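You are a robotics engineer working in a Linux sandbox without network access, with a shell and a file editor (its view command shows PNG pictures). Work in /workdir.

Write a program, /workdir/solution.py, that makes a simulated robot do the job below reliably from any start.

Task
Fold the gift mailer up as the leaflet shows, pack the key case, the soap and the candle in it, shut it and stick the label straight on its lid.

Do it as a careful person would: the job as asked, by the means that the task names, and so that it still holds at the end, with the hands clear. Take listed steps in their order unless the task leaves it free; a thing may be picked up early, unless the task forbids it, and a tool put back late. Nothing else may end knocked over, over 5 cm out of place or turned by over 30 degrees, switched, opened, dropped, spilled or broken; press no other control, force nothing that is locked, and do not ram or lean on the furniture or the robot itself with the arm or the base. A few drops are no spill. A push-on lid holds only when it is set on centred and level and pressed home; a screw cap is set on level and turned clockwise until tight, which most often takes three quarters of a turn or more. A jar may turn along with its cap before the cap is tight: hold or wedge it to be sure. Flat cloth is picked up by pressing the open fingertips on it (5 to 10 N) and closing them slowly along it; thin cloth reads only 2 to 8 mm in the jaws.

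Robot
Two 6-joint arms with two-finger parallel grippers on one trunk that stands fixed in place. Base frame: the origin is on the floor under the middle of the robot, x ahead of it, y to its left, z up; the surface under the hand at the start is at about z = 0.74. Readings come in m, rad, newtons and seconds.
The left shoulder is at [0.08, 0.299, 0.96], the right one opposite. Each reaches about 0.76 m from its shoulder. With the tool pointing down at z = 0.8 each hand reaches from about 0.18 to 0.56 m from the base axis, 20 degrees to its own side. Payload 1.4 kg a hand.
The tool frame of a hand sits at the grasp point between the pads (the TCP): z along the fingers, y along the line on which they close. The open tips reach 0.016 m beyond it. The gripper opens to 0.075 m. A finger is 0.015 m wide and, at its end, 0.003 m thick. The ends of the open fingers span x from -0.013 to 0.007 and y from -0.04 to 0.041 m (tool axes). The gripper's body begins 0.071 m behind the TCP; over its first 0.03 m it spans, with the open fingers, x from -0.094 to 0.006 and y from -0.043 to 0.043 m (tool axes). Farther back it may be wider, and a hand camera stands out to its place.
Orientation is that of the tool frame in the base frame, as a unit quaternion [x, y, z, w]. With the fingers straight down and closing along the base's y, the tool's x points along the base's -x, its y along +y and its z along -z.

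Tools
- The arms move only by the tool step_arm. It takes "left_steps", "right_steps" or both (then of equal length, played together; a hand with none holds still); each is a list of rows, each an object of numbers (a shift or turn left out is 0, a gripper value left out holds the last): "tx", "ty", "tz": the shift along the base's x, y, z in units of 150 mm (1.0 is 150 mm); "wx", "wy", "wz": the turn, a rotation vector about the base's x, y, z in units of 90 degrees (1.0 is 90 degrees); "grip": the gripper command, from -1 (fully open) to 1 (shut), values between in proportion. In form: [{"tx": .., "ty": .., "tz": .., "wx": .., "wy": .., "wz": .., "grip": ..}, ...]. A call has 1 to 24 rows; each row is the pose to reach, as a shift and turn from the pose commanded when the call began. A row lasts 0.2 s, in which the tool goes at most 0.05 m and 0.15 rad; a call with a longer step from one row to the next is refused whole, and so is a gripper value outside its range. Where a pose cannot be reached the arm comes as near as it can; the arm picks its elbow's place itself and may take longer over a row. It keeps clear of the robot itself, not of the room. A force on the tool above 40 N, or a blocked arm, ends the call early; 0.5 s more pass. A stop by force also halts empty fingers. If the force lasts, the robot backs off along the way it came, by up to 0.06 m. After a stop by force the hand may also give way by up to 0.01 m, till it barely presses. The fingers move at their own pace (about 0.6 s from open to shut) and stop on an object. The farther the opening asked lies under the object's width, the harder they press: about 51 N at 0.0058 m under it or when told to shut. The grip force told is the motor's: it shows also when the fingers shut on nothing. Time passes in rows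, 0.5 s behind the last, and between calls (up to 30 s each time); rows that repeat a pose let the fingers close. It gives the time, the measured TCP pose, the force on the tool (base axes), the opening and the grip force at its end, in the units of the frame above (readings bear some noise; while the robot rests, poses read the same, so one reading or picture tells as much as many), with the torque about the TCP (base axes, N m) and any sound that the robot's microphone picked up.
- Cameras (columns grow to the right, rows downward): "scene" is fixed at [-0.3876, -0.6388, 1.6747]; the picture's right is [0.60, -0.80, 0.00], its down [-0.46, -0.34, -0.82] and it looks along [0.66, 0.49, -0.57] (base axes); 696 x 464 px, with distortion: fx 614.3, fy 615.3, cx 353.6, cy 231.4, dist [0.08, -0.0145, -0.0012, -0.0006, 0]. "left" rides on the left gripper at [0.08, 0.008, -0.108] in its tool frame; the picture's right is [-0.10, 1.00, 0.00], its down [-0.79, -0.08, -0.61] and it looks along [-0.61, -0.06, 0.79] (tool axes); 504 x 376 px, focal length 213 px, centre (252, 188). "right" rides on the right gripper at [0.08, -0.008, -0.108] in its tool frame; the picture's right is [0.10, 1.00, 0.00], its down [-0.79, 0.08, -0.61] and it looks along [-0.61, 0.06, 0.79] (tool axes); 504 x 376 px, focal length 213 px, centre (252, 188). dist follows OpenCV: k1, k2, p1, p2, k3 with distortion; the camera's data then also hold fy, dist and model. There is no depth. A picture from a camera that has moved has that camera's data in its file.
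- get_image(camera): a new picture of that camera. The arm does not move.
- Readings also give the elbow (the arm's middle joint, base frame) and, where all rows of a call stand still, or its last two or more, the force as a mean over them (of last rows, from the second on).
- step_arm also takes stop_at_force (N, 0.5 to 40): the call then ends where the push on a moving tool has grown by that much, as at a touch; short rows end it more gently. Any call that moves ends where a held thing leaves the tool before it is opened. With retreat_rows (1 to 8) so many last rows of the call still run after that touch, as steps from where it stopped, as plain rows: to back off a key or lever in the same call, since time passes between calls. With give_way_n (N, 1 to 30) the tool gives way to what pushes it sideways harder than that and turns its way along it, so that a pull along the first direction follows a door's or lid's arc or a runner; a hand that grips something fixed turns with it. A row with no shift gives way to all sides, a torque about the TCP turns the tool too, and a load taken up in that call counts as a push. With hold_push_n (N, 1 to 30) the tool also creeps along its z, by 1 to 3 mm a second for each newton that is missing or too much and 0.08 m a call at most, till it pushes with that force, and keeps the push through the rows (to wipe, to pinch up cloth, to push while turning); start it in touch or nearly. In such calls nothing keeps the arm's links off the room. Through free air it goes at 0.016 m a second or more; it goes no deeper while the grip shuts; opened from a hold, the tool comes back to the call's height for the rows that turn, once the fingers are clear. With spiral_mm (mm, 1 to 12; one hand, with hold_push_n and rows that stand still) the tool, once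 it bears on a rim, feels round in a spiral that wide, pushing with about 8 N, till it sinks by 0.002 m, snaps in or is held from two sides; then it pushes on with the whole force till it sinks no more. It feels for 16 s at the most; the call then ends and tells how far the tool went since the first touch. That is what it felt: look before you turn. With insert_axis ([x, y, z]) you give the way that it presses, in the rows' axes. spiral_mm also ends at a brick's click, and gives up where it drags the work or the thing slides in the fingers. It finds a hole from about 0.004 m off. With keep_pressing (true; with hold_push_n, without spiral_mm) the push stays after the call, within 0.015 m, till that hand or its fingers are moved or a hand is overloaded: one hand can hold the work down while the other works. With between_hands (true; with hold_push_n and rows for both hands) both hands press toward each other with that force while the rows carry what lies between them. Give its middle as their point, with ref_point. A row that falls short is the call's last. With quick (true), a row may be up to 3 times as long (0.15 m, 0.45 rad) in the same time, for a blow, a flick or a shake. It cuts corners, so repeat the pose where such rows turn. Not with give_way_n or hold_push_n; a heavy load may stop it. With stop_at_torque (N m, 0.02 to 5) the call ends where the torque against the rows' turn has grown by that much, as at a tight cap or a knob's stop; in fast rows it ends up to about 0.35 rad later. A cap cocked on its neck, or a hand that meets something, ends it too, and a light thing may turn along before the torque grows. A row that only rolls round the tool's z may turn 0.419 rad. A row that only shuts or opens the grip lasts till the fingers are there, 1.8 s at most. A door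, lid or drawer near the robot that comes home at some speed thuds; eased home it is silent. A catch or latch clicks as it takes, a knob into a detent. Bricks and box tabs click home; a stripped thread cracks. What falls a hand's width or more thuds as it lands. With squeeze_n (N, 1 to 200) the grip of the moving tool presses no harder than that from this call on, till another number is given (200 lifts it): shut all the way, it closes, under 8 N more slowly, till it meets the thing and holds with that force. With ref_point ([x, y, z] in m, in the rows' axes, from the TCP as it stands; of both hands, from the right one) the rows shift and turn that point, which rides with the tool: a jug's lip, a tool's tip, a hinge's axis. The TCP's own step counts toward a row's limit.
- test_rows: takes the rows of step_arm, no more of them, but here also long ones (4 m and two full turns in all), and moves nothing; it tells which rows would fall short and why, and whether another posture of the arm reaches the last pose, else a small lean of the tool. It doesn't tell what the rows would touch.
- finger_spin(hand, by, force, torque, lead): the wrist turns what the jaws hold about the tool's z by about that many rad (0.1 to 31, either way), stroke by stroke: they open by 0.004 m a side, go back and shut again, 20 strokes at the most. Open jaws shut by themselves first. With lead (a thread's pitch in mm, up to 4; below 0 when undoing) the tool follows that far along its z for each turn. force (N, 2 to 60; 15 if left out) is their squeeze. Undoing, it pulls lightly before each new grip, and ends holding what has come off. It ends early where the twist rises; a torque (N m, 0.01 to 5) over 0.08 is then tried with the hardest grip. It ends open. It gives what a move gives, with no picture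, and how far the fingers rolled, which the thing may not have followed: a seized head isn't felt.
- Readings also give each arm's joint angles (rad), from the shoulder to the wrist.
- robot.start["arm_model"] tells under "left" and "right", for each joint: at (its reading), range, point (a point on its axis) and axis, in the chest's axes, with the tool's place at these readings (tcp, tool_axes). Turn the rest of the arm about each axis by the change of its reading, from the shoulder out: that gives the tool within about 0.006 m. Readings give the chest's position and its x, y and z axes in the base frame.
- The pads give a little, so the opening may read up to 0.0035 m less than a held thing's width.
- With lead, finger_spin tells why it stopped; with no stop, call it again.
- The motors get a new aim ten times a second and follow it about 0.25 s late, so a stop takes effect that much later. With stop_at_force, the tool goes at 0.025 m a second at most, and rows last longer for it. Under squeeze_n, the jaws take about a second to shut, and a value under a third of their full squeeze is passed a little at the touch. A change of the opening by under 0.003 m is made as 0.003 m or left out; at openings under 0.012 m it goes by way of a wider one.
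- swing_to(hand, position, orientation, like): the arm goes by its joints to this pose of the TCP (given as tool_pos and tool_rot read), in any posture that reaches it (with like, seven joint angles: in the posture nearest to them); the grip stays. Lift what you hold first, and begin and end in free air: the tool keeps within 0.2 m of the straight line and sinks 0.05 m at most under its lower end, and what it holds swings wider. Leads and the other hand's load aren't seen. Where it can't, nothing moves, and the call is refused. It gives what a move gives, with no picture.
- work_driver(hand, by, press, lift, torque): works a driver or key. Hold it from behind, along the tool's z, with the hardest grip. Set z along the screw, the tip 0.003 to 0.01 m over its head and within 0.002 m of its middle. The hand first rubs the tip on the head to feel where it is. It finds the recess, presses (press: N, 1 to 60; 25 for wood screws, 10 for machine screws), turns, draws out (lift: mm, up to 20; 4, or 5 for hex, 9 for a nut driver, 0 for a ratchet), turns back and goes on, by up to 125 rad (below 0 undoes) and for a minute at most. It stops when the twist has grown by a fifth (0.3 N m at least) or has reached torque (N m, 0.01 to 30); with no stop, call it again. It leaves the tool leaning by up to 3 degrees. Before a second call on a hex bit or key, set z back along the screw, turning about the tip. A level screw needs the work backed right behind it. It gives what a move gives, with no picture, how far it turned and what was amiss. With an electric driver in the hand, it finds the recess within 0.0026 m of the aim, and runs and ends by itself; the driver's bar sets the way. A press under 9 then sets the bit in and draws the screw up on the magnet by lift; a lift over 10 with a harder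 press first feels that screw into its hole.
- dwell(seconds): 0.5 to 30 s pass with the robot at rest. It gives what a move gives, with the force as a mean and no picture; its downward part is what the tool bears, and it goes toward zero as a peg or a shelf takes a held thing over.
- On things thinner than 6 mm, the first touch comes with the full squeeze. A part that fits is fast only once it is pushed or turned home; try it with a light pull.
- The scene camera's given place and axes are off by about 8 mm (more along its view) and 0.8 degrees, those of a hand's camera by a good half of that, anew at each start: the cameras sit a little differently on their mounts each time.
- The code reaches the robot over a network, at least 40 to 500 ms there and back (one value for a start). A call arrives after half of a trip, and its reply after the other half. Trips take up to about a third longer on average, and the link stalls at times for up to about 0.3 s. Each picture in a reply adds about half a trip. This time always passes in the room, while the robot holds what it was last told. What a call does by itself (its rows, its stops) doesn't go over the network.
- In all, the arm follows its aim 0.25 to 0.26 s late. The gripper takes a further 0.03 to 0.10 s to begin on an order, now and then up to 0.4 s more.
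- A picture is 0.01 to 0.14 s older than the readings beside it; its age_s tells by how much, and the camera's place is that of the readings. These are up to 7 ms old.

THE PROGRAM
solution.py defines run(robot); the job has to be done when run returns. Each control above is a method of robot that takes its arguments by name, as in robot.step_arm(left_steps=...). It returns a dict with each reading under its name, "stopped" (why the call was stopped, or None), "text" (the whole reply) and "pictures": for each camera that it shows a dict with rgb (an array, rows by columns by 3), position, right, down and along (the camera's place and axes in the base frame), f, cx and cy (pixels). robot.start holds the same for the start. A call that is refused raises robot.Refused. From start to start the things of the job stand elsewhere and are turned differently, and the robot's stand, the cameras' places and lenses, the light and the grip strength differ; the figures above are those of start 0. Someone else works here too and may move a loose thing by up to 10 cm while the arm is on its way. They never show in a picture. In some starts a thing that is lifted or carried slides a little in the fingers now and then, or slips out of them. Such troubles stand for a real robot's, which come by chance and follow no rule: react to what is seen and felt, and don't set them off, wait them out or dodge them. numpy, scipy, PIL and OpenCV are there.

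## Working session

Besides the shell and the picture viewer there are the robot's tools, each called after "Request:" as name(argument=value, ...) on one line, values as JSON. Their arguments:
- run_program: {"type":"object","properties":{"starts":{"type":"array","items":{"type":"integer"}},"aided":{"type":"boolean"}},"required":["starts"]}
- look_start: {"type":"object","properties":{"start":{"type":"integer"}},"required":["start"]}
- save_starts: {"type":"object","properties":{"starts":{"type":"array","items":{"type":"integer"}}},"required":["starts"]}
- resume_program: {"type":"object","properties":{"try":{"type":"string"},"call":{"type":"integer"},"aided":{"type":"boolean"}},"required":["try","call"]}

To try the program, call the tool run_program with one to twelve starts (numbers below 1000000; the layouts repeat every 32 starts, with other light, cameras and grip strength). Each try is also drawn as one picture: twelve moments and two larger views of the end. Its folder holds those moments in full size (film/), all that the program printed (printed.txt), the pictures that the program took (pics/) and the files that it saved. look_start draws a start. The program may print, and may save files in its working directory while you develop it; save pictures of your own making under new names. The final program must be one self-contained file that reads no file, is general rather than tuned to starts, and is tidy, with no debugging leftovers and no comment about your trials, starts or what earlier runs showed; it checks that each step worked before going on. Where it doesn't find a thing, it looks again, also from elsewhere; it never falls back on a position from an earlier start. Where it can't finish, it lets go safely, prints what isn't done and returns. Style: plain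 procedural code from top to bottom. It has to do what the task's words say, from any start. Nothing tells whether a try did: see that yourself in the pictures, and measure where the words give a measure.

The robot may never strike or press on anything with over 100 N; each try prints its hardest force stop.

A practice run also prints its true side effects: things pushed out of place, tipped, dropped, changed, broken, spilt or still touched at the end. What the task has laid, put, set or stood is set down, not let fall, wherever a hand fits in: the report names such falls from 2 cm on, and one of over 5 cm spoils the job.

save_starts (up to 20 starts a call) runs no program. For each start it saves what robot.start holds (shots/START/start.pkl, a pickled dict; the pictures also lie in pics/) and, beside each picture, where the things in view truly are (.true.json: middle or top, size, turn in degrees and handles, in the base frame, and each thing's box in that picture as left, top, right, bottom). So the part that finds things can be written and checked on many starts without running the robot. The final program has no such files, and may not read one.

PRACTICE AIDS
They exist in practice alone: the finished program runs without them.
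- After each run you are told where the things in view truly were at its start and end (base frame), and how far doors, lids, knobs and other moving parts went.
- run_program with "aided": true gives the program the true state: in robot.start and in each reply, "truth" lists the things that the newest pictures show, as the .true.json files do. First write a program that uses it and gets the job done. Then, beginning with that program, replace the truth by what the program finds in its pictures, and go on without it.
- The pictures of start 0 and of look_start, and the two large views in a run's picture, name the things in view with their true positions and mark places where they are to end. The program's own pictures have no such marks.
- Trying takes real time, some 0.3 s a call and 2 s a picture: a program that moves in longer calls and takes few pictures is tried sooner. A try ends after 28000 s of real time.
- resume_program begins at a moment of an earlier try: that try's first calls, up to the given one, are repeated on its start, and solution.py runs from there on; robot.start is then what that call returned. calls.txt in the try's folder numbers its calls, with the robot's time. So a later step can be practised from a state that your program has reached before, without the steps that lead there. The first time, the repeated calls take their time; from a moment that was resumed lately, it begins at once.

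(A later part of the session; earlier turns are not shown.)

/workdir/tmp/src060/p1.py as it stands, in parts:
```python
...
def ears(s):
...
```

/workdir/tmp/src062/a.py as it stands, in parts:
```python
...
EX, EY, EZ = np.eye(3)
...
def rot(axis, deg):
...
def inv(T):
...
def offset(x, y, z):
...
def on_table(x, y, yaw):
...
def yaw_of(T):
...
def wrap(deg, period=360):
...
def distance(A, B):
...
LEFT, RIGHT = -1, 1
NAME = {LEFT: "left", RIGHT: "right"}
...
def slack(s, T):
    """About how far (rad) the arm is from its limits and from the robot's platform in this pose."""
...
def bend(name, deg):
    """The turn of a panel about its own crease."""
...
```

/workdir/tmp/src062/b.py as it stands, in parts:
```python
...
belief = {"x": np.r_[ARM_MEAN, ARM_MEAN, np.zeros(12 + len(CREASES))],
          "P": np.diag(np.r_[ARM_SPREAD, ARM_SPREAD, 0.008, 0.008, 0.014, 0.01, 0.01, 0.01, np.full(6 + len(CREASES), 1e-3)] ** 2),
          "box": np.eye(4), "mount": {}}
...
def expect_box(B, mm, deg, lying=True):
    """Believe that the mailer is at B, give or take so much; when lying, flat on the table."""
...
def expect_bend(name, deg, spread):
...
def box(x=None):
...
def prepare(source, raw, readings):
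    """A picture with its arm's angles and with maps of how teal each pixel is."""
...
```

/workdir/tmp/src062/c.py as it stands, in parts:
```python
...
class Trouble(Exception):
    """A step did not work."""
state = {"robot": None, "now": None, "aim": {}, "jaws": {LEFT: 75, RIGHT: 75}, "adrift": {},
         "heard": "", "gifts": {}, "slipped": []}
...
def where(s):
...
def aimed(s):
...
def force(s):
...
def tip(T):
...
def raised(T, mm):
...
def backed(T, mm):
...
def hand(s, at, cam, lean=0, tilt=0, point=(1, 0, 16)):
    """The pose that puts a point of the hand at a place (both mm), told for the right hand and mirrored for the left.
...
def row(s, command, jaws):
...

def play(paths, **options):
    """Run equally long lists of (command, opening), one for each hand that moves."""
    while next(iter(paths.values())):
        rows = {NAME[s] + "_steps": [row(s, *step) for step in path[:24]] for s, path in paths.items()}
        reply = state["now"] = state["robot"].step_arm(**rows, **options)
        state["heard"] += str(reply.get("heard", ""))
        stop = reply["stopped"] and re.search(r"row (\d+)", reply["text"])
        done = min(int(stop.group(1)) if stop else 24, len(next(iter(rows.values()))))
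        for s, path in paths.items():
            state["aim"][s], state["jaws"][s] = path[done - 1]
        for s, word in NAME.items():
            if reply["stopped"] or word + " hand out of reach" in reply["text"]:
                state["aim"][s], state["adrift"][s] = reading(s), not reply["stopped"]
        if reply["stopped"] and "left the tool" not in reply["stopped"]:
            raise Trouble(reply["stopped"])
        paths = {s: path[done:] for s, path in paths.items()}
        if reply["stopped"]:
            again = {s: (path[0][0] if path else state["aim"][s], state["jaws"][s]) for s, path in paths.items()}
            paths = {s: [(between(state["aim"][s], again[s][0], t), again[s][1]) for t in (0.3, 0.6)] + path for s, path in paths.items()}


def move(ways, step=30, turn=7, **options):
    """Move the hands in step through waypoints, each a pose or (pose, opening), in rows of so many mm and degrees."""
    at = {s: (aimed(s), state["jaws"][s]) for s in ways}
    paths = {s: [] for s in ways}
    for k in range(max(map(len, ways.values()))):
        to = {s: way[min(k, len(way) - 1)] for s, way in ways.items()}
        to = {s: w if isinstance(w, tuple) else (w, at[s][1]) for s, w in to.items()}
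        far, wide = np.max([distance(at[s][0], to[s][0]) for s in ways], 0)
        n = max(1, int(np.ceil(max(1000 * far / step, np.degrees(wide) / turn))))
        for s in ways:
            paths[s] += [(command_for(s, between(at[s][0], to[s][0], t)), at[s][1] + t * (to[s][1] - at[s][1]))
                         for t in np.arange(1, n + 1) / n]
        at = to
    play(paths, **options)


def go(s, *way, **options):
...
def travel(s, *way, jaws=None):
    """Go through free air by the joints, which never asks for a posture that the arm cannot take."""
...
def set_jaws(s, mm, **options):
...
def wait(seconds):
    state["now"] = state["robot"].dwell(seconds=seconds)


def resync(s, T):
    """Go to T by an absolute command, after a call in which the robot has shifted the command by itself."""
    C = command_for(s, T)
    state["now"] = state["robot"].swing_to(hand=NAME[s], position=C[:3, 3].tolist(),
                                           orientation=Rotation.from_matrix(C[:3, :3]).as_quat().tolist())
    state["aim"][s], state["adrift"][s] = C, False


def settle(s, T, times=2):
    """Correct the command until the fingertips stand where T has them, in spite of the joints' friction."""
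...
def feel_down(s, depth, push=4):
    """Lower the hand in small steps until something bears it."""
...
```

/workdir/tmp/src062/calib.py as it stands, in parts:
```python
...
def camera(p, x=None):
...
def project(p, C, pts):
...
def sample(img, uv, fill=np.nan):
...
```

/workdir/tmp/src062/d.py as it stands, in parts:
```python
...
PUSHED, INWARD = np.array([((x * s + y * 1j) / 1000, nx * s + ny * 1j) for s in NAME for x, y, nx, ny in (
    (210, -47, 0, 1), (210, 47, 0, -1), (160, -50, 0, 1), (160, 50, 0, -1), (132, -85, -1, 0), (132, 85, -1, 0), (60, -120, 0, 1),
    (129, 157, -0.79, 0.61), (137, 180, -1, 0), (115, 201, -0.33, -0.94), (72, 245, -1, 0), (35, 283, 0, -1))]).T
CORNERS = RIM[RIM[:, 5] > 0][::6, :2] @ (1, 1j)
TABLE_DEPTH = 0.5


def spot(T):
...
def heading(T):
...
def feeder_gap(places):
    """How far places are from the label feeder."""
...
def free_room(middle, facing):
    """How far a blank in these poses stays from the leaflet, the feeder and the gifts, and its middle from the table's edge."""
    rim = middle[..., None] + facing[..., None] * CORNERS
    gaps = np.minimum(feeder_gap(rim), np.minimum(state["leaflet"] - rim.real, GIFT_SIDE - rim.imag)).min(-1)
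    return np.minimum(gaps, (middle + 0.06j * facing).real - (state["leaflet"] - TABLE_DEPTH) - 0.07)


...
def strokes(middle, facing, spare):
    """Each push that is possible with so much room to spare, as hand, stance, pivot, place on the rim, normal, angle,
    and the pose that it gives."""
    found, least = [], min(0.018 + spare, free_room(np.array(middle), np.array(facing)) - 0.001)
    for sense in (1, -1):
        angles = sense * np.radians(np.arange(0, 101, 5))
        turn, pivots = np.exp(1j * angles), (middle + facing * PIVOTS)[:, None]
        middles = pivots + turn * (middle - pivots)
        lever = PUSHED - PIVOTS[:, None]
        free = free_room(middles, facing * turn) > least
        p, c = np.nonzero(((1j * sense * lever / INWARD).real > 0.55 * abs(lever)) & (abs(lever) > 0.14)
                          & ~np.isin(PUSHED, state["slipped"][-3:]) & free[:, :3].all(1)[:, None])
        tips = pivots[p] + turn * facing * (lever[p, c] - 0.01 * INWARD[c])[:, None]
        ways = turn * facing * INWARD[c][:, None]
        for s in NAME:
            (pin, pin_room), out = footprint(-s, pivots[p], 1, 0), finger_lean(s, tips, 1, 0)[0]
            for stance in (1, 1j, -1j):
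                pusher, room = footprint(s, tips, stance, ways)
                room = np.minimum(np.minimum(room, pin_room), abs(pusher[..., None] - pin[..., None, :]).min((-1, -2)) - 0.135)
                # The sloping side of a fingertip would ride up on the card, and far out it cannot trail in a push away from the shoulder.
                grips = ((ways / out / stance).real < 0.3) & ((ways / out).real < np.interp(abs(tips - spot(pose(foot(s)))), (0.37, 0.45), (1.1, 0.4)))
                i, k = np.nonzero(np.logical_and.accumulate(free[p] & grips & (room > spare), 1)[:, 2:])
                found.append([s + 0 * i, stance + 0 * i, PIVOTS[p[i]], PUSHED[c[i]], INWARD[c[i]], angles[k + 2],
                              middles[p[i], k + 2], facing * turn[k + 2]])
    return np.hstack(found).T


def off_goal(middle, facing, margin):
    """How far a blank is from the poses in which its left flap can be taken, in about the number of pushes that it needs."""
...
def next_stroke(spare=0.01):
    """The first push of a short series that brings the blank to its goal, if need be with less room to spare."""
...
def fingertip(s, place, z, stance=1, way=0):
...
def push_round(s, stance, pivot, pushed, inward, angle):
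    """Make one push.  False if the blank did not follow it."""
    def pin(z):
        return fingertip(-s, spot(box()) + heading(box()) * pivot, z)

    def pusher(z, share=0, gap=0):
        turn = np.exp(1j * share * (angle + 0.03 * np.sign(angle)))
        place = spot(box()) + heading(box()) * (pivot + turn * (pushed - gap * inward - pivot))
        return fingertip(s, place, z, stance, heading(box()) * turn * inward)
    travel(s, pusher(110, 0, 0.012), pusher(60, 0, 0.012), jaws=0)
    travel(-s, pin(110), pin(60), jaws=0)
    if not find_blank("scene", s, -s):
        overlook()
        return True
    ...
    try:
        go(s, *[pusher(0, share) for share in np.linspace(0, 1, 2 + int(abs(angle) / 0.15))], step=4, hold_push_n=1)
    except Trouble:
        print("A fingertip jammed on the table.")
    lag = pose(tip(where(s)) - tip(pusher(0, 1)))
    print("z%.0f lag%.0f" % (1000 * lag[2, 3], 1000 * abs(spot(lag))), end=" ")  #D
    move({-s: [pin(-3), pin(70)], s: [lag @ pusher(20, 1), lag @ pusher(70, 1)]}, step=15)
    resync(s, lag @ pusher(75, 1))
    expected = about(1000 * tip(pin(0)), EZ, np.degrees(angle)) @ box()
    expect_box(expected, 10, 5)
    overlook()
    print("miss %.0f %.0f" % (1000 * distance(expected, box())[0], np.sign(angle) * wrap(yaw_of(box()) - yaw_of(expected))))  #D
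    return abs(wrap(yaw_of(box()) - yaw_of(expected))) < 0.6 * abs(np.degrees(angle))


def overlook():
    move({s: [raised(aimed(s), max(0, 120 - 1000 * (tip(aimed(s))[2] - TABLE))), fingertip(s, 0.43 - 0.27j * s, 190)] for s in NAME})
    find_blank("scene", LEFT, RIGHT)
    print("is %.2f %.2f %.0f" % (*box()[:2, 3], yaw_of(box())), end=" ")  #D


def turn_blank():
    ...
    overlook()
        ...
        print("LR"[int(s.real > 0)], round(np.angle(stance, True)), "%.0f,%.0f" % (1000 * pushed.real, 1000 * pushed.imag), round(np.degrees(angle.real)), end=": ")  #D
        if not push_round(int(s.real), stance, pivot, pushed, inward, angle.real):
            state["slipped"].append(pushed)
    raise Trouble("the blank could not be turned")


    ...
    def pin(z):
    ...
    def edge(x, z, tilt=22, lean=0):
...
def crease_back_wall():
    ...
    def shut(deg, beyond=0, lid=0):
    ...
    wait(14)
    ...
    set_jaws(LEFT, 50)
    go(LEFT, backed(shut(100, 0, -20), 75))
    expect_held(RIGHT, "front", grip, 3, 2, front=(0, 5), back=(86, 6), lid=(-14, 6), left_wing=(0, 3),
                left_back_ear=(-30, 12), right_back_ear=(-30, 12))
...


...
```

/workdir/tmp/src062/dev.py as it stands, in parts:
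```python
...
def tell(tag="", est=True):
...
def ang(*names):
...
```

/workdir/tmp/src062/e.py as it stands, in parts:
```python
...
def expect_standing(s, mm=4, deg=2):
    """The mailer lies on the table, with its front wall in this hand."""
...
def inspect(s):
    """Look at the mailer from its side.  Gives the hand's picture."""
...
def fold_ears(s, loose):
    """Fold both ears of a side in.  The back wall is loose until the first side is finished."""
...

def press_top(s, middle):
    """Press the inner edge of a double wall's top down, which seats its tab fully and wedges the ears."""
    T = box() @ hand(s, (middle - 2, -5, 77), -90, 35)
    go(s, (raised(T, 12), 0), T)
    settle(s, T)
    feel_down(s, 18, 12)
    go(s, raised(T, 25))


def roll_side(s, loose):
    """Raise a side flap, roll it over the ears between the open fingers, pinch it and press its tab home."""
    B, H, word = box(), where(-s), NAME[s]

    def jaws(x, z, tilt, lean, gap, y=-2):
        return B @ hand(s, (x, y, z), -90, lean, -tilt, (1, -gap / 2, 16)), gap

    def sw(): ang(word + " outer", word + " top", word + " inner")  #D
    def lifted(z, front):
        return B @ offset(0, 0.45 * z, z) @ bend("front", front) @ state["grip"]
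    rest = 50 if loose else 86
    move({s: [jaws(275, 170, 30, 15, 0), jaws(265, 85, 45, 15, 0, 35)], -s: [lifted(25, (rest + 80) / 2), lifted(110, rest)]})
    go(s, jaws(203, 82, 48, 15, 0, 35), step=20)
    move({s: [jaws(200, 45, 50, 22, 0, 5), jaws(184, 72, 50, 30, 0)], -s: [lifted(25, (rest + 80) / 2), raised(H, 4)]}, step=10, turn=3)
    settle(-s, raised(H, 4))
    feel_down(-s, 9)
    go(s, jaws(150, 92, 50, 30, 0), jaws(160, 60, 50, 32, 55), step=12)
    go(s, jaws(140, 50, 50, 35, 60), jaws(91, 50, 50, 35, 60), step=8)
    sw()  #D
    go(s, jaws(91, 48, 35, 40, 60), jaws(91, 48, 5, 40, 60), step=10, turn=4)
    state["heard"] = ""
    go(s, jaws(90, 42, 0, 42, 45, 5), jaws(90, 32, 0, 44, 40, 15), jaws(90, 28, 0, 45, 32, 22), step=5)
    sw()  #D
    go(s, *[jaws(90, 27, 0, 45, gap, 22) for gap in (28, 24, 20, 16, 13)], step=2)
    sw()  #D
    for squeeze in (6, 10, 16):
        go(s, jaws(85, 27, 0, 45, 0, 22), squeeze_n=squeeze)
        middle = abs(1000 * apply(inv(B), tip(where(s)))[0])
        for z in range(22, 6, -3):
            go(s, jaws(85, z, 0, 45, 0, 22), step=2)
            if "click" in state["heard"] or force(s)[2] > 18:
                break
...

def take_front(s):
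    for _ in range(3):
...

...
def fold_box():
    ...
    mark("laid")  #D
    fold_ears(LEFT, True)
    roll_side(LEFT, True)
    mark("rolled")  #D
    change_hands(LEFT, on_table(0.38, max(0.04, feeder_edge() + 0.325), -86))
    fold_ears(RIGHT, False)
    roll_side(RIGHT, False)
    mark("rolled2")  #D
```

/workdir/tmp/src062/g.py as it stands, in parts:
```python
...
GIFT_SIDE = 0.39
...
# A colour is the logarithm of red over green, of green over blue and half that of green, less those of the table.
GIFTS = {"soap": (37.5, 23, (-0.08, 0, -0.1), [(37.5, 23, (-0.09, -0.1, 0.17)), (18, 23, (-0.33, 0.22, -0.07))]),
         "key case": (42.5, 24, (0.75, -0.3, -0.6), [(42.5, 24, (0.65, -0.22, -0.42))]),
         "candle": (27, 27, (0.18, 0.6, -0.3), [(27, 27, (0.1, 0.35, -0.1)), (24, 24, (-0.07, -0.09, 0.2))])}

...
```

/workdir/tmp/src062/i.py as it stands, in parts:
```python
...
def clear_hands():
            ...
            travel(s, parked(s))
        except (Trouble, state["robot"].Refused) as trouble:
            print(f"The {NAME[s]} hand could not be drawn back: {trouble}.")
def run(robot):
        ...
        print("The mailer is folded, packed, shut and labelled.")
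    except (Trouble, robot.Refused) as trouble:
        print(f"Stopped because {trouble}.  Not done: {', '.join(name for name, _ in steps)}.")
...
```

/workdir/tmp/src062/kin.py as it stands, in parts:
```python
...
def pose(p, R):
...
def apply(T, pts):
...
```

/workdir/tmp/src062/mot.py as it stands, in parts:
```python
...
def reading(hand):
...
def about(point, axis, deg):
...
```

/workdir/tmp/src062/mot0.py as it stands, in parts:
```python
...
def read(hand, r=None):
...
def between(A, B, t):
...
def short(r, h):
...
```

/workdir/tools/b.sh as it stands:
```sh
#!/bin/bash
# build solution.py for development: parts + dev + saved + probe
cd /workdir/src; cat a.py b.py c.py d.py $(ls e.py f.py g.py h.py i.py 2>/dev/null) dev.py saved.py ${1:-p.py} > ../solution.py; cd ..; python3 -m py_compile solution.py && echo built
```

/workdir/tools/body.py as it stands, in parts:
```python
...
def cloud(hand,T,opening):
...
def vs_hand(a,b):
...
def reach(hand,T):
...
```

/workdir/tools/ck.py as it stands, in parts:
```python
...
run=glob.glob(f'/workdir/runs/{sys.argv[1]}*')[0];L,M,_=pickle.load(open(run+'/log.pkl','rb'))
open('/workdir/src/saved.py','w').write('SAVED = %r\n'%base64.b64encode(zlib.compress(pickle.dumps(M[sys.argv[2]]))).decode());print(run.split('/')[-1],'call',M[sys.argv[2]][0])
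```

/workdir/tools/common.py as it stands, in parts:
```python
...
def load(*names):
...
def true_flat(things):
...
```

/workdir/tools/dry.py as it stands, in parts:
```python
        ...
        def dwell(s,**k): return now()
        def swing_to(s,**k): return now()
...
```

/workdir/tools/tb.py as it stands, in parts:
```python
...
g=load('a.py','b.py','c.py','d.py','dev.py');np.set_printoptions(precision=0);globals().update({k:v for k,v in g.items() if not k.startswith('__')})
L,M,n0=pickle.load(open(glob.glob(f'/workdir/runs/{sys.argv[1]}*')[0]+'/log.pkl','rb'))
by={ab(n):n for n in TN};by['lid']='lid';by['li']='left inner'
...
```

```bash
cd /workdir && cat > tmp/s2.py <<'EOF'
import sys; sys.path.insert(0,'/workdir/tools')
from body import *
np.set_printoptions(precision=2,suppress=True,linewidth=200)
for run in ('062_start2','062_start3','062_start12','062_start14','062_start0','062_start1'):
    L,M,n0=pickle.load(open(f'/workdir/runs/{run}/log.pkl','rb'))
    k=next(i for i,e in enumerate(L) if e[0]=='dwell')
    for i in range(k,k+6):
        r=L[i][1];state['now']=r
        if 'left_tool_pos' in r and L[i][0]!='get_image': print(run[4:],i+1,L[i][0][:4],reading(LEFT)[:3,3],ik(LEFT,reading(LEFT)),'%.2f'%slack(LEFT,reading(LEFT)))
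EOF
python3 tmp/s2.py; python3 tools/tb.py 062_start1 - 68 118 | cut -c1-110 | head -40; python3 tools/tb.py 062_start8 - 44 60 | cut -c1-110
```

```text
start2 134 dwel [0.34 0.04 1.03] [ 0.93 -0.17  2.04  0.4   1.9  -0.61] 0.18
start2 135 step [0.5  0.15 1.03] [0.04 0.67 1.01 1.14 0.62 0.1 ] 0.40
start2 136 step [0.51 0.13 1.05] [ 0.09  0.72  0.79  1.25  0.69 -0.1 ] 0.28
start2 137 step [0.51 0.13 1.05] [ 0.09  0.73  0.77  1.26  0.68 -0.1 ] 0.28
start2 138 step [0.22 0.44 1.  ] [-0.66 -0.02  1.79  1.42  1.57 -0.33] 0.11
start2 139 step [0.22 0.44 1.  ] [-0.66 -0.02  1.79  1.42  1.57 -0.33] 0.11
start3 112 dwel [0.34 0.03 1.05] [ 1.   -0.14  1.96  0.43  1.99 -0.62] 0.11
start3 113 step [0.49 0.15 1.04] [0.05 0.52 1.18 0.98 0.68 0.1 ] 0.55
start3 114 step [0.5  0.13 1.06] [ 0.11  0.58  0.95  1.12  0.77 -0.11] 0.42
start3 115 step [0.5  0.13 1.06] [ 0.11  0.57  0.96  1.1   0.77 -0.1 ] 0.43
start3 116 step [0.48 0.19 1.11] [-0.02  0.6   0.69  1.47  0.71 -0.27] 0.07
start12 180 dwel [0.34 0.03 1.05] [ 0.97 -0.14  1.95  0.45  1.96 -0.5 ] 0.17
start12 181 step [0.49 0.15 1.05] [0.03 0.53 1.15 1.01 0.68 0.23] 0.53
start12 182 step [0.5  0.14 1.07] [0.09 0.57 0.95 1.13 0.77 0.03] 0.41
start12 183 step [0.5  0.14 1.07] [0.1  0.56 0.96 1.12 0.76 0.04] 0.42
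start12 184 step [0.48 0.19 1.11] [-0.04  0.65  0.61  1.52  0.69 -0.16] 0.02
start14 125 dwel [0.34 0.04 1.05] [ 0.98 -0.16  1.95  0.5   1.98 -0.55] 0.11
start14 126 step [0.48 0.16 1.04] [0.03 0.49 1.21 1.02 0.69 0.17] 0.52
start14 127 step [0.49 0.14 1.06] [ 0.09  0.54  1.01  1.14  0.77 -0.05] 0.40
start14 128 step [0.49 0.14 1.06] [ 0.09  0.54  1.02  1.13  0.77 -0.04] 0.40
start14 129 step [0.47 0.2  1.11] [-0.05  0.6   0.72  1.51  0.7  -0.23] 0.03
start0 92 dwel [0.32 0.02 1.07] [ 1.04 -0.23  2.02  0.38  1.99 -0.45] -0.05
start0 93 step [0.48 0.15 1.05] [0.02 0.41 1.31 0.91 0.67 0.22] 0.63
start0 94 step [0.48 0.14 1.08] [0.09 0.41 1.17 0.98 0.76 0.03] 0.55
start0 95 step [0.48 0.14 1.08] [0.09 0.4  1.18 0.98 0.76 0.04] 0.55
start0 96 step [0.46 0.2  1.12] [-0.05  0.43  0.92  1.35  0.7  -0.15] 0.19
start1 195 dwel [0.34 0.04 1.04] [ 0.94 -0.11  1.94  0.51  1.9  -0.57] 0.24
start1 196 step [0.5  0.15 1.04] [0.01 0.61 1.09 1.07 0.58 0.14] 0.46
start1 197 step [0.51 0.14 1.05] [ 0.06  0.72  0.8   1.25  0.64 -0.08] 0.29
start1 198 step [0.51 0.14 1.05] [ 0.07  0.73  0.8   1.23  0.64 -0.07] 0.31
start1 199 step [0.49 0.2  1.11] [-0.07  0.68  0.58  1.53  0.62 -0.23] 0.00
68 st 0.411 -0.047 -0|-108 0 0  L[-594. -150.  106.]30 R[442. -56. 239.]75
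69 st 0.410 -0.047 -0|-108 0 -0  L[-307.  -80.  191.]30 R[206.  88. 189.]75
73 st 0.411 -0.047 -0|-108 0 0  L[-209.   58.   61.]0 R[206.  88. 190.]75
74 st 0.411 -0.047 -0|-108 0 0  L[-209.   58.   61.]0 R[65. -2. 61.]0
78 st 0.411 -0.047 0|-108 -0 -0  L[-209.   59.    1.]0 R[66. -1.  2.]0
79 st 0.394 -0.046 1|-96 -0 0  L[-210.   50.   -0.]0 R[64. -2.  1.]0
80 st 0.385 -0.048 1|-90 -0 0  L[-211.   50.    1.]0 R[63. -2.  1.]0
81 st 0.384 -0.048 1|-89 0 0  L[-211.   57.   68.]0 R[62.  3. 69.]0
82 sw 0.384 -0.048 1|-89 0 0  L[-211.   57.   74.]0 R[61.  3. 68.]0
83 st 0.383 -0.048 1|-89 -40 0  L[-317.  -82.  179.]0 R[223. -90. 170.]0
87 st 0.384 -0.048 1|-89 -0 0  L[-228.   21.   65.]24 R[-1. 16. 40.]0
91 st 0.384 -0.048 0|-89 -0 0  L[-228.   21.   65.]24 R[-1. 16.  3.]0
93 st 0.384 -0.048 0|-89 -0 0  L[-226.   22.    6.]24 R[-1. 16.  3.]0
94 st 0.384 -0.048 0|-89 -0 0  L[-217.   21.    5.]25 R[-1. 16.  3.]0
95 st 0.384 -0.048 0|-89 -0 0  L[-227.   21.    7.]24 R[-1. 16.  3.]0
96 st 0.384 -0.048 0|-89 -0 0  L[-216.   21.    5.]25 R[-1. 16.  3.]0
97 st 0.384 -0.048 0|-89 -0 0  L[-198.   23.   47.]25 R[-1. 16.  3.]0
98 sw 0.384 -0.048 0|-89 -0 0  L[-197.   23.   47.]25 R[-1. 16.  3.]0
99 st 0.384 -0.048 0|-89 -0 0  L[-200.   23.   39.]2 R[-1. 16.  3.]0
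100 st 0.384 -0.048 0|-89 -0 0  L[-200.   23.   39.]2 R[-1. 16.  3.]0
101 st 0.384 -0.048 1|-89 -0 0  L[-200.   23.   39.]2 R[ -0.  16. 129.]0
102 st 0.384 -0.048 1|-89 0 0  L[-200.   23.   39.]2 R[ 399. -171.  236.]0
103 st 0.445 0.061 192|-86 -44 -11  L[-210.   22.   -2.]2 R[ 477. -280.  -83.]0
104 st 0.445 0.061 193|-86 -44 -11  L[-210.   22.   -2.]2 R[  87. -141.   14.]75
107 st 0.445 0.061 193|-86 -44 -11  L[-210.   22.   -2.]2 R[  55. -100.    0.]75
108 st 0.445 0.061 193|-86 -44 -11  L[-210.   21.   -2.]2 R[  55. -100.    3.]75
109 st 0.446 0.061 194|-86 -44 -11  L[-210.   22.   -2.]2 R[  55. -100.    1.]3
110 st 0.446 0.061 194|-86 -44 -11  L[-209.   21.   -2.]30 R[  55. -100.    1.]3
111 st 0.446 0.061 194|-86 -44 -11  L[-256.    2.   -4.]30 R[  55. -100.    1.]3
114 st 0.447 0.061 195|-86 -44 -11  L[-404. -121. -162.]60 R[  55. -100.    1.]3
115 st 0.439 0.022 215|-52 -31 -22  L[-447.  160.  -77.]60 R[  54. -101.   -1.]3
116 st 0.438 0.022 215|-52 -31 -22  L[-150.  203.   10.]60 R[  54. -101.   -1.]3
118 st 0.438 0.022 215|-52 -31 -22  L[-85. 180.   2.]60 R[  54. -101.   -1.]3
44 st 0.478 0.199 1|95 -0 -0  L[  4. 160.   2.]0 R[-245.   -5.   -1.]0
45 st 0.478 0.199 1|95 -0 -0  L[  4. 160.   1.]0 R[-277.   81.   -1.]0
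46 st 0.478 0.199 1|95 -0 0  L[  4. 160.   1.]0 R[-280.  176.    0.]0
47 st 0.478 0.199 1|95 -0 0  L[  4. 160.   1.]0 R[-281.  203.    0.]0
48 st 0.478 0.199 1|95 0 0  L[  3. 159.  69.]0 R[-281.  200.   69.]0
49 sw 0.478 0.199 1|95 0 0  L[  3. 159.  69.]0 R[-281.  201.   74.]0
50 st 0.478 0.199 1|94 -0 0  L[ 75.  42. 190.]0 R[-464.   84.  190.]0
54 st 0.478 0.199 1|94 0 -0  L[147. -86.  61.]0 R[-465.   84.  190.]0
55 st 0.478 0.199 1|94 -0 -0  L[147. -86.  61.]0 R[-102.  175.   60.]0
59 st 0.478 0.199 1|94 -0 0  L[145. -88.   2.]0 R[-105.  175.    1.]0
60 st 0.498 0.160 1|83 -0 0  L[134. -94.   2.]0 R[-104.  177.    1.]0
```

```bash
cd /workdir && sed -i "s#glob.glob(f'/workdir/runs/{sys.argv\[1\]}\*')\[0\]#sorted(glob.glob(f'/workdir/runs/{sys.argv[1]}*'))[0]#" tools/*.py && python3 tools/tb.py 062_start8 - 36 46 | cut -c1-110; python3 tools/tb.py 062_start1 - 62 104 | cut -c1-110; python3 - <<'EOF'
import pickle
L,M,n0=pickle.load(open('/workdir/runs/062_start1/log.pkl','rb'))
for i in range(60,104):
    r=L[i-1][1]
    if 'ush' in r.get('text','') or 'crept' in r.get('text',''): print(i,r['left_wrist_force'],r['right_wrist_force'],[l for l in r['text'].split('\n') if 'ush' in l or 'crept' in l])
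EOF
```

```text
38 st 0.479 0.200 -0|95 0 -0  L[ 75.  43. 191.]30 R[-210.  -57.   63.]0
39 st 0.479 0.200 -0|95 -0 -0  L[  1. 160.  61.]0 R[-210.  -58.   63.]0
43 st 0.479 0.200 1|95 -0 -0  L[  2. 160.   2.]0 R[-210.  -59.    2.]0
44 st 0.478 0.199 1|95 -0 -0  L[  2. 160.   2.]0 R[-246.   -5.    1.]0
45 st 0.478 0.199 1|95 -0 -0  L[  2. 160.   2.]0 R[-278.   82.    1.]0
46 st 0.478 0.199 1|95 -0 0  L[  2. 160.   1.]0 R[-282.  176.    1.]0
62 st 0.420 0.086 1|147 0 -0  L[182. -52.  69.]0 R[  1. 146.  67.]0
63 sw 0.420 0.086 1|147 0 -0  L[181. -52.  74.]0 R[  1. 146.  67.]0
64 st 0.420 0.086 1|147 -0 -0  L[  91. -161.  189.]0 R[-201.  294.  190.]0
68 st 0.420 0.086 1|147 -0 0  L[-142.  -85.   61.]0 R[-200.  295.  189.]0
69 st 0.420 0.086 1|147 -0 -0  L[-142.  -85.   61.]0 R[  1. 160.  59.]0
73 st 0.420 0.086 1|147 -0 -0  L[-144.  -85.    3.]0 R[  1. 161.   2.]0
74 st 0.392 0.100 1|158 -0 -0  L[-136.  -91.    1.]0 R[  1. 162.   2.]0
75 st 0.339 0.109 1|176 -0 0  L[-136.  -91.    0.]0 R[  2. 161.   2.]0
76 st 0.297 0.119 1|-173 -0 0  L[-131.  -88.   -1.]0 R[ -2. 164.   3.]0
77 st 0.289 0.127 1|-175 0 -0  L[-132.  -88.   -1.]0 R[-13. 170.   2.]0
78 st 0.291 0.126 1|-176 0 0  L[-131.  -90.   63.]0 R[-27. 177.  67.]0
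79 sw 0.291 0.126 1|-176 0 0  L[-129.  -91.   73.]0 R[-27. 177.  67.]0
80 st 0.291 0.126 1|-176 0 0  L[-149. -133.  190.]0 R[-110.  405.  189.]0
84 st 0.291 0.126 0|-176 0 -0  L[-143.  -84.   60.]0 R[-110.  405.  189.]0
85 st 0.291 0.126 1|-176 0 -0  L[-143.  -84.   60.]0 R[  1. 160.  61.]0
89 st 0.291 0.126 1|-176 -0 -0  L[-144.  -85.    1.]0 R[  1. 161.   2.]0
90 st 0.275 0.140 1|-175 0 -0  L[-133.  -86.   -0.]0 R[ -2. 165.   2.]0
91 st 0.272 0.142 1|-175 0 -0  L[-132.  -86.   -1.]0 R[ -3. 166.   2.]0
92 st 0.274 0.141 1|-175 0 0  L[-129.  -88.   64.]0 R[-12. 176.  68.]0
93 sw 0.274 0.141 1|-175 0 0  L[-129.  -88.   74.]0 R[-12. 176.  68.]0
94 st 0.274 0.141 1|-175 0 0  L[-167. -115.  190.]0 R[-119.  423.  190.]0
98 st 0.274 0.141 1|-175 0 0  L[-209.  -60.   62.]0 R[-120.  423.  190.]0
99 st 0.274 0.141 1|-175 0 -0  L[-209.  -60.   62.]0 R[  1. 241.  59.]0
103 st 0.274 0.141 1|-175 -0 0  L[-210.  -60.    2.]0 R[  2. 241.   2.]0
104 st 0.299 0.137 1|179 -0 0  L[-218.  -46.    1.]0 R[  2. 241.   2.]0
```

```bash
cd /workdir
python3 - <<'EOF'
import re
def sub(f,a,b,n=1):
    s=open('/workdir/src/'+f).read();assert s.count(a)>=1,(f,a);open('/workdir/src/'+f,'w').write(s.replace(a,b) if n==0 else s.replace(a,b,n))
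s=open('/workdir/src/c.py').read()
old=s[s.index('def play('):s.index('def move(')]
sub('c.py',old,'''def order(control, **arguments):
    try:
        state["now"] = getattr(state["robot"], control)(**arguments)
    except state["robot"].Refused as why:
        raise Trouble(f"the robot refused a move ({why})")
    state["heard"] += str(state["now"].get("heard", ""))
    return state["now"]


def play(paths, **options):
    """Run equally long lists of (command, opening), one for each hand that moves."""
    while next(iter(paths.values())):
        reply = order("step_arm", **{NAME[s] + "_steps": [row(s, *step) for step in path[:24]] for s, path in paths.items()}, **options)
        ended = re.search(r"row (\\d+)", reply["text"]) if reply["stopped"] else re.search(r"out of reach.*?row (\\d+)", reply["text"])
        done = min(int(ended.group(1)) if ended else 24, len(next(iter(paths.values()))))
        shorts = {s: re.search(NAME[s] + r" hand out of reach.*?short by ([\\d.]+) m", reply["text"]) for s in paths}
        for s, path in paths.items():
            before, (state["aim"][s], state["jaws"][s]) = path[done - 2][0] if done > 1 else state["aim"][s], path[done - 1]
            if shorts[s]:
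                share = float(shorts[s].group(1)) / (distance(before, state["aim"][s])[0] + 1e-4)
                state["aim"][s], state["adrift"][s] = between(state["aim"][s], before, min(share, 1)), True
        paths = {s: path[done:] for s, path in paths.items()}
        if reply["stopped"]:
            goals = {s: path[0][0] if path else state["aim"][s] for s, path in paths.items()}
            state["aim"], state["adrift"] = {s: reading(s) for s in NAME}, {}
            if "left the tool" not in reply["stopped"]:
                raise Trouble(reply["stopped"])
            paths = {s: [(between(state["aim"][s], goals[s], t), state["jaws"][s]) for t in (0.3, 0.6)] + path for s, path in paths.items()}
        if any(short and float(short.group(1)) > 0.009 for short in shorts.values()):
            raise Trouble("an arm cannot get to where it is needed")


''')
sub('c.py','''    state["now"] = state["robot"].dwell(seconds=seconds)''','''    order("dwell", seconds=seconds)''')
sub('c.py','''    state["now"] = state["robot"].swing_to(hand=NAME[s], position=C[:3, 3].tolist(),
                                           orientation=Rotation.from_matrix(C[:3, :3]).as_quat().tolist())
''','''    order("swing_to", hand=NAME[s], position=C[:3, 3].tolist(), orientation=Rotation.from_matrix(C[:3, :3]).as_quat().tolist())
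''')
# turning
sub('d.py','(210, -47, 0, 1), (210, 47, 0, -1), (160, -50, 0, 1), (160, 50, 0, -1)','(198, -47, 0, 1), (198, 47, 0, -1), (155, -52, 0, 1), (155, 52, 0, -1)')
sub('d.py','''stays from the leaflet, the feeder and the gifts, and its middle from the table's edge."""''','''stays from the feeder, the leaflet, the gifts and the robot, and its middle from the table's edge."""''')
sub('d.py','''np.minimum(feeder_gap(rim), np.minimum(state["leaflet"] - rim.real, GIFT_SIDE - rim.imag)).min(-1)''','''np.min([feeder_gap(rim), state["leaflet"] - rim.real, GIFT_SIDE - rim.imag, abs(rim) - COLUMN], (0, -1))''')
sub('d.py','TABLE_DEPTH = 0.5\n','TABLE_DEPTH = 0.5\nCOLUMN = 0.09\n')
sub('d.py','.min((-1, -2)) - 0.135)','.min((-1, -2)) - 0.148)')
s=open('/workdir/src/d.py').read()
old=s[s.index('    try:\n        go(s, *[pusher(0, share)'):s.index('def overlook')]
sub('d.py',old,'''    go(s, *[pusher(0, share) for share in np.linspace(0, 1, 2 + int(abs(angle) / 0.15))], step=4, hold_push_n=1)
    print("lag%.0f" % (1000 * np.linalg.norm(tip(where(s)) - tip(pusher(0, 1)))), end=" ")  #D
    expected = about(1000 * tip(pin(0)), EZ, np.degrees(angle)) @ box()
    expect_box(expected, 10, 5)
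    lift_apart()
    overlook()
    print("miss %.0f %.0f" % (1000 * distance(expected, box())[0], np.sign(angle) * wrap(yaw_of(box()) - yaw_of(expected))))  #D
    return abs(wrap(yaw_of(box()) - yaw_of(expected))) < 0.6 * abs(np.degrees(angle))


def lift_apart():
    """Lift both hands from where they have got to, and away from each other."""
    above = {s: offset(0, -20 * s, 70) @ where(s) for s in NAME}
    move({s: [offset(0, -2 * s, 10) @ where(s), above[s]] for s in NAME}, step=15)
    for s in NAME:
        resync(s, above[s])


''')
sub('d.py','''        if not push_round(int(s.real), stance, pivot, pushed, inward, angle.real):
            state["slipped"].append(pushed)
''','''        try:
            if push_round(int(s.real), stance, pivot, pushed, inward, angle.real):
                continue
        except Trouble as trouble:
            print(f"A push was given up: {trouble}.")
            lift_apart()
            overlook()
        state["slipped"].append(pushed)
''')
sub('d.py','''    go(LEFT, backed(shut(100, 0, -20), 75))
''','''    move({LEFT: [backed(aimed(LEFT), 35)], RIGHT: [pose(0.04 * aimed(LEFT)[:3, 2]) @ aimed(RIGHT)]})
''')
# roll
s=open('/workdir/src/e.py').read()
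old=s[s.index('def press_top'):s.index('def take_front')]
sub('e.py',old,'''def press_top(s, middle):
    """Press the inner edge of a double wall's top down, which seats its tab fully and wedges the ears."""
    T = box() @ hand(s, (middle - 2, -5, 77), -90, 35)
    travel(s, raised(T, 22))
    go(s, (raised(T, 18), 0), T)
    settle(s, T)
    feel_down(s, 18, 12)
    go(s, raised(T, 25))


def wall_stands(pic, s):
    """Whether the table shows right beside a side wall, where that would hang if it had sprung open."""
    points = apply(box(), [(s * x, y, 0.045) for x in (0.118, 0.123, 0.128) for y in (-0.03, -0.015, 0, 0.015, 0.03)])
    return np.mean(sample(pic["teal"], project(pic, camera(pic), points), 0) > 0.12) < 0.4


def roll_side(s, loose):
    """Raise a side flap, roll it over the ears between the open fingers, pinch it and press its tab home.  True if it clicks."""
    B, word = box(), NAME[s]

    def jaws(x, z, tilt, lean, gap, y=-2):
        return B @ hand(s, (x, y, z), -90, lean, -tilt, (1, -gap / 2, 16)), gap

    def sw(): ang(word + " outer", word + " top", word + " inner")  #D
    def lifted(z, front):
        return B @ offset(0, 0.45 * z, z) @ bend("front", front) @ state["grip"]
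    rest = 50 if loose else 86
    move({s: [jaws(275, 170, 30, 15, 0), jaws(265, 85, 45, 15, 0, 35)], -s: [lifted(25, (rest + 80) / 2), lifted(110, rest)]})
    go(s, jaws(203, 82, 48, 15, 0, 35), step=20)
    move({s: [jaws(200, 45, 50, 22, 0, 5), jaws(184, 72, 50, 30, 0)], -s: [lifted(25, (rest + 80) / 2), lifted(4, 89)]}, step=10, turn=3)
    settle(-s, raised(lifted(0, 89), 4))
    feel_down(-s, 9)
    go(s, jaws(150, 92, 50, 30, 0), jaws(160, 55, 50, 32, 55), step=12)
    go(s, jaws(140, 42, 50, 35, 60), jaws(115, 44, 50, 35, 60), jaws(91, 50, 50, 35, 60), step=8)
    sw()  #D
    go(s, jaws(91, 48, 35, 40, 60), jaws(91, 48, 5, 40, 60), step=10, turn=4)
    state["heard"] = ""
    go(s, jaws(90, 42, 0, 42, 45, 5), jaws(90, 32, 0, 44, 40, 15), jaws(90, 28, 0, 45, 32, 22), step=5)
    sw()  #D
    go(s, *[jaws(90, 27, 0, 45, gap, 22) for gap in (28, 24, 20, 16, 13)], step=2)
    sw()  #D
    for squeeze in (6, 10, 16):
        go(s, jaws(85, 27, 0, 45, 0, 22), squeeze_n=squeeze)
        middle = abs(1000 * apply(inv(B), tip(where(s)))[0])
        for z in range(22, 6, -3):
            go(s, jaws(85, z, 0, 45, 0, 22), step=2)
            if "click" in state["heard"] or force(s)[2] > 18:
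                break
        sw(); ang("front", "back")  #D
        if "click" in state["heard"]:
            break
    set_jaws(s, 28, squeeze_n=200)
    go(s, jaws(99, 30, 0, 45, 28, 22), jaws(99, 90, 0, 45, 28, 0))
    press_top(s, middle)
    return "click" in state["heard"]


def fold_side(s, loose):
    fold_ears(s, loose)
    for _ in range(3):
        clicked = roll_side(s, loose)
        for part, deg, spread in (("outer", 89.7, 0.4), ("top", 90, 1), ("inner", 90, 1), ("front ear", 90, 1), ("back ear", 90, 1)):
            expect_bend(f"{NAME[s]} {part}", deg, spread)
        expect_standing(-s)
        if wall_stands(inspect(s), s):
            if not clicked:
                print(f"The {NAME[s]} wall stands, but its tab was not heard to click.")
            tell("rolled")  #D
            return
        tell("OPEN")  #D
        for part, deg, spread in (("outer", 45, 15), ("top", 40, 15), ("inner", 60, 15)):
            expect_bend(f"{NAME[s]} {part}", deg, spread)
        expect_standing(-s)
        inspect(s)
    raise Trouble(f"the {NAME[s]} wall springs open")


''')
sub('e.py','''    fold_ears(LEFT, True)
    roll_side(LEFT, True)
''','''    fold_side(LEFT, True)
''')
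sub('e.py','''    fold_ears(RIGHT, False)
    roll_side(RIGHT, False)
''','''    fold_side(RIGHT, False)
''')
sub('g.py','''GIFTS = {"soap": (37.5, 23, (-0.08, 0, -0.1), [(37.5, 23, (-0.09, -0.1, 0.17)), (18, 23, (-0.33, 0.22, -0.07))]),
         "key case": (42.5, 24, (0.75, -0.3, -0.6), [(42.5, 24, (0.65, -0.22, -0.42))]),
''','''GIFTS = {"key case": (42.5, 24, (0.75, -0.3, -0.6), [(42.5, 24, (0.65, -0.22, -0.42))]),
         "soap": (37.5, 23, (-0.08, 0, -0.1), [(37.5, 23, (-0.09, -0.1, 0.17)), (18, 23, (-0.33, 0.22, -0.07))]),
''')
sub('i.py','except (Trouble, state["robot"].Refused) as trouble','except Trouble as trouble')
sub('i.py','except (Trouble, robot.Refused) as trouble','except Trouble as trouble')
EOF
tools/b.sh; cat tmp/r2.py; cat tools/ov.py
```

```text
built
import sys,time; sys.path.insert(0,'/workdir/tools')
from common import *
import body
g=load('a.py','b.py','c.py','d.py','e.py','f.py','g.py','h.py');globals().update({k:v for k,v in g.items() if not k.startswith('__')})
TH=pickle.load(open('tmp/TH.pkl','rb'));rng=np.random.default_rng(int(sys.argv[3]));noise=float(sys.argv[1])
FOOT=[.64,.68,.76,.73,.68,.735,.66,.73,.70,.72,.73,.80,.78,.78,.78,.645,.735,.80,.735,.71,.755,.66,.715,.70,.78,.645,.765,.76,.765,.765,.665,.785]
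for n in range(int(sys.argv[2]),32,2):
    t=TH[n];B=true_flat(list(t.values()));expect_box(B,1,1);state['label']=pose(t['label']['centre'],rot(EZ,t['label']['yaw']));state['leaflet']=FOOT[n]+0.015*rng.normal()
    o='%2d %.2f %.2f %4.0f:'%(n,*B[:2,3],yaw_of(B));t0=time.time()
    for k in range(14):
        if off_goal(spot(box()), heading(box()), 0) == 0: break
        try: r=next_stroke()
        except Trouble as e: o+=' STUCK';break
        s,st,pv,pu,iw,an=r[:6];s=int(s.real);h=heading(box());sl=9;gap=999
        for z in (0,70,110):
          for sh in (0,1.05):
            tu=np.exp(1j*sh*an.real);A=fingertip(s,spot(box())+h*(pv+tu*(pu-0.012*iw-pv)),z,st,h*tu*iw);P=fingertip(-s,spot(box())+h*pv,z)
            sl=min(sl,slack(s,A),slack(-s,P));gap=min(gap,body.vs_hand(body.cloud(s,A,0),body.cloud(-s,P,0))[0])
        e=noise*rng.normal(size=3)
        expect_box(on_table(r[6].real+0.005*e[0],r[6].imag+0.005*e[1],np.degrees(np.angle(r[7]))+2*e[2]-noise*np.sign(r[5].real)),1,1);o+=' %s%.0f'%('LR'[int(r[0].real>0)],np.degrees(r[5].real))+"'"*int(st!=1)+('(s%.2f)'%sl)*int(sl<0.05)+('(g%.0f)'%gap)*int(gap<40)
    print(o,'%.0fs'%(time.time()-t0))
# ov.py RUN scale cols call... : refit these pictures in turn, from the belief of the nearest later snapshot, and draw them
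import sys; sys.path.insert(0,'/workdir/tools')
from common import *
g=load('a.py','b.py','c.py','d.py','dev.py');globals().update({k:v for k,v in g.items() if not k.startswith('__')})
L,M,n0=pickle.load(open(sorted(glob.glob(f'/workdir/runs/{sys.argv[1]}*'))[0]+'/log.pkl','rb'));sc=float(sys.argv[2]);ims=[];first=True
for c in map(int,sys.argv[4:]):
    i=c-1-n0;e=L[i];last=next(k[1] for k in L[i::-1] if 'left_tool_pos' in k[1])
    if first or os.environ.get('EACH'): st,b,d=next(k[3][2] for k in L[i:] if k[3]);belief.update(b);DEV.update(d);first=False
    pic=prepare({'left':-1,'right':1}.get(e[2],e[2]),e[1]['pictures'][e[2]],last);sh=g['_fit_box'](pic)
    im=cv2.convertScaleAbs(pic['rgb'][...,::-1],alpha=1.3);uv=pic['fit'][0] if 'fit' in pic else project(pic,camera(pic),box()[None,:3,3])
    x0,y0=np.clip(uv.mean(0)-(140,110),0,(im.shape[1]-280,im.shape[0]-220)).astype(int);im=cv2.resize(im[y0:y0+220,x0:x0+280],None,fx=sc,fy=sc,interpolation=cv2.INTER_CUBIC)
    if 'fit' in pic:
        for p,f,fr in zip(*pic['fit'][:3]): cv2.circle(im,(int((p[0]-x0+.5)*8*sc-4),int((p[1]-y0+.5)*8*sc-4)),8,(0,255,0) if f else (0,0,255) if fr else (255,0,255),-1,cv2.LINE_AA,3)
    cv2.putText(im,f'{c} {e[2][0]} {sh:.2f}',(3,12),0,0.45,(0,255,255),1);ims.append(im);DEV['truth']=e[1].get('truth',[]);tell(str(c))
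cv2.imwrite('/workdir/tmp/m.png',mont(ims,int(sys.argv[3])))
```

```bash
cd /workdir && export OMP_NUM_THREADS=1 OPENBLAS_NUM_THREADS=1 && (python3 tmp/r2.py 1 0 1 > tmp/o0 & python3 tmp/r2.py 1 1 2 > tmp/o1; wait; sort -n tmp/o0 tmp/o1) && cat > tmp/w1.py <<'EOF'
import sys; sys.path.insert(0,'/workdir/tools')
from common import *
g=load('a.py','b.py','c.py','d.py','e.py');globals().update({k:v for k,v in g.items() if not k.startswith('__')})
for d in sorted(glob.glob('/workdir/runs/062*')):
    L,M,n0=pickle.load(open(d+'/log.pkl','rb'));o=d[-8:]
    for m,cs in (('rolled',[(-1,1)]),('rolled2',[(1,1)]),('shut',[(-1,2),(1,1)])):
        if m not in M: continue
        c,(st,b,_)=M[m];belief.update(b)
        for s,k in cs:
            e=L[c-1-k];last=next(k[1] for k in L[c-1-k::-1] if 'left_tool_pos' in k[1]);pic=prepare(s,e[1]['pictures'][e[2]],last);assert e[2]==NAME[s]
            points = apply(box(), [(s * x, y, 0.045) for x in (0.118, 0.123, 0.128) for y in (-0.03, -0.015, 0, 0.015, 0.03)])
            t=sample(pic["teal"], project(pic, camera(pic), points), 9);o+=' %s %.2f(%.2f)'%(m,np.mean(t>0.12),np.median(t))
    print(o)
EOF
python3 tmp/w1.py
```

```text
 0 0.32 0.07  -92: 0s
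 1 0.48 0.04  119: L35 L30' L40 R25' L30 3s
 2 0.47 -0.01 -172: L60(g36) L20 0s
 3 0.37 -0.02  -97: 0s
 4 0.38 0.09  -72: R-20 0s
 5 0.41 -0.12  -89: 0s
 6 0.35 0.10 -125: L25 0s
 7 0.42 0.04  -83: 0s
 8 0.48 0.20   95: R-10' R-40 L-20' L10 R-30' R-40 L-40' 14s
 9 0.35 0.01  -92: 0s
10 0.36 -0.03  -71: R-20 0s
11 0.46 0.03 -104: L20 0s
12 0.52 0.06   56: R-35 R-25' L-20' R-40 L-25' 2s
13 0.39 -0.00  -65: R-25 0s
14 0.40 -0.05 -108: L20 0s
15 0.36 0.11 -122: L30 0s
16 0.46 -0.10   30: L-55' R-35' L-25' 1s
17 0.47 0.06 -139: L35 0s
18 0.46 -0.09  -44: R-45 0s
19 0.36 0.07 -133: R10' L35 1s
20 0.40 -0.00 -112: L20 0s
21 0.35 -0.01  -85: 0s
22 0.42 -0.12  -84: 0s
23 0.38 0.06 -115: L25 0s
24 0.47 -0.06  -67: L20 R-40 0s
25 0.39 0.06 -148: STUCK 48s
26 0.46 -0.05  -14: R-60(g35) R-20 0s
27 0.41 -0.04 -107: L15 0s
28 0.44 0.14 -144: L55 0s
29 0.50 -0.00   41: R-20 L-20' R-10' L-25' R-35 R-30 3s
30 0.32 0.02 -120: R15' L15 0s
31 0.45 0.07  -78: R-15 0s
2_start0 rolled 0.00(-0.18) rolled2 0.00(-0.16) shut 0.00(-0.18) shut 0.00(-0.16)
2_start1 rolled 0.00(-0.15) rolled2 0.00(-0.21) shut 0.00(-0.14) shut 0.00(-0.19)
_start12 rolled 0.00(-0.11) rolled2 0.00(-0.17) shut 0.00(-0.11) shut 0.00(-0.18)
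_start14 rolled 0.00(-0.13) rolled2 0.00(-0.18) shut 0.00(-0.12) shut 0.00(-0.18)
_start16
2_start2
_start22 rolled 0.00(-0.15) rolled2 0.00(-0.19) shut 0.00(-0.16) shut 0.00(-0.18)
_start25 rolled 0.00(-0.15) rolled2 0.67(0.29) shut 0.00(-0.15) shut 1.00(0.35)
2_start3 rolled 0.00(-0.15) rolled2 0.00(-0.18) shut 0.00(-0.15) shut 0.00(-0.18)
2_start4 rolled 0.00(-0.12) rolled2 0.00(-0.22) shut 0.00(-0.11) shut 0.00(-0.22)
2_start7 rolled 0.00(-0.13) rolled2 0.00(-0.15) shut 0.00(-0.13) shut 0.00(-0.15)
2_start8
```

```bash
cd /workdir && export OMP_NUM_THREADS=1 OPENBLAS_NUM_THREADS=1 && cat > tmp/r3.py <<'EOF'
import sys,time; sys.path.insert(0,'/workdir/tools')
from common import *
import body
g=load('a.py','b.py','c.py','d.py','e.py','f.py','g.py','h.py');globals().update({k:v for k,v in g.items() if not k.startswith('__')})
TH=pickle.load(open('tmp/TH.pkl','rb'));rng=np.random.default_rng(1)
n=int(sys.argv[1])
for lf in map(float,sys.argv[2:]):
    t=TH[n];B=true_flat(list(t.values()));expect_box(B,1,1);state['label']=pose(t['label']['centre'],rot(EZ,t['label']['yaw']));state['leaflet']=lf
    o='%2d %.3f room %.3f:'%(n,lf,free_room(np.array(spot(B)),np.array(heading(B))));t0=time.time()
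    for sp in (0,-0.008,-0.016): o+=' [%d]'%len(strokes(spot(B),heading(B),sp))
    for k in range(14):
        if off_goal(spot(box()), heading(box()), 0) == 0: break
        try: r=next_stroke()
        except Trouble as e: o+=' STUCK';break
        s,st,pv,pu,iw,an=r[:6];s=int(s.real);h=heading(box());sl=9;gap=999
        for z in (0,70,110):
          for sh in (0,1.05):
            tu=np.exp(1j*sh*an.real);A=fingertip(s,spot(box())+h*(pv+tu*(pu-0.012*iw-pv)),z,st,h*tu*iw);P=fingertip(-s,spot(box())+h*pv,z)
            sl=min(sl,slack(s,A),slack(-s,P));gap=min(gap,body.vs_hand(body.cloud(s,A,0),body.cloud(-s,P,0))[0])
        expect_box(on_table(r[6].real,r[6].imag,np.degrees(np.angle(r[7]))),1,1);o+=' %s%.0f'%('LR'[int(r[0].real>0)],np.degrees(r[5].real))+"'"*int(st!=1)+'@%.0f,%.0f'%(1000*pu.real,1000*pu.imag)+('(s%.2f)'%sl)*int(sl<0.05)+('(g%.0f)'%gap)*int(gap<40)
    print(o,'%.0fs'%(time.time()-t0))
EOF
(python3 tmp/r3.py 25 0.64 0.665 0.69 > tmp/o0 & python3 tmp/r3.py 25 0.65 0.68 > tmp/o1; wait; sort -n tmp/o0 tmp/o1); grep -h -o "leaflet 0.[0-9]*" runs/06*start25/printed.txt
```

```text
25 0.640 room 0.032: [114] [165] [223] L35'@-155,52 L20@-198,47 0s
25 0.650 room 0.038: [119] [172] [240] L35'@-198,47 L20@-198,47 0s
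25 0.665 room 0.038: [126] [178] [245] L35'@-198,47 L20@-198,47 0s
25 0.680 room 0.038: [126] [182] [249] L35'@-198,47 L20@-198,47 0s
25 0.690 room 0.038: [128] [182] [251] L35'@-198,47 L20@-198,47 0s
leaflet 0.684
leaflet 0.684
```

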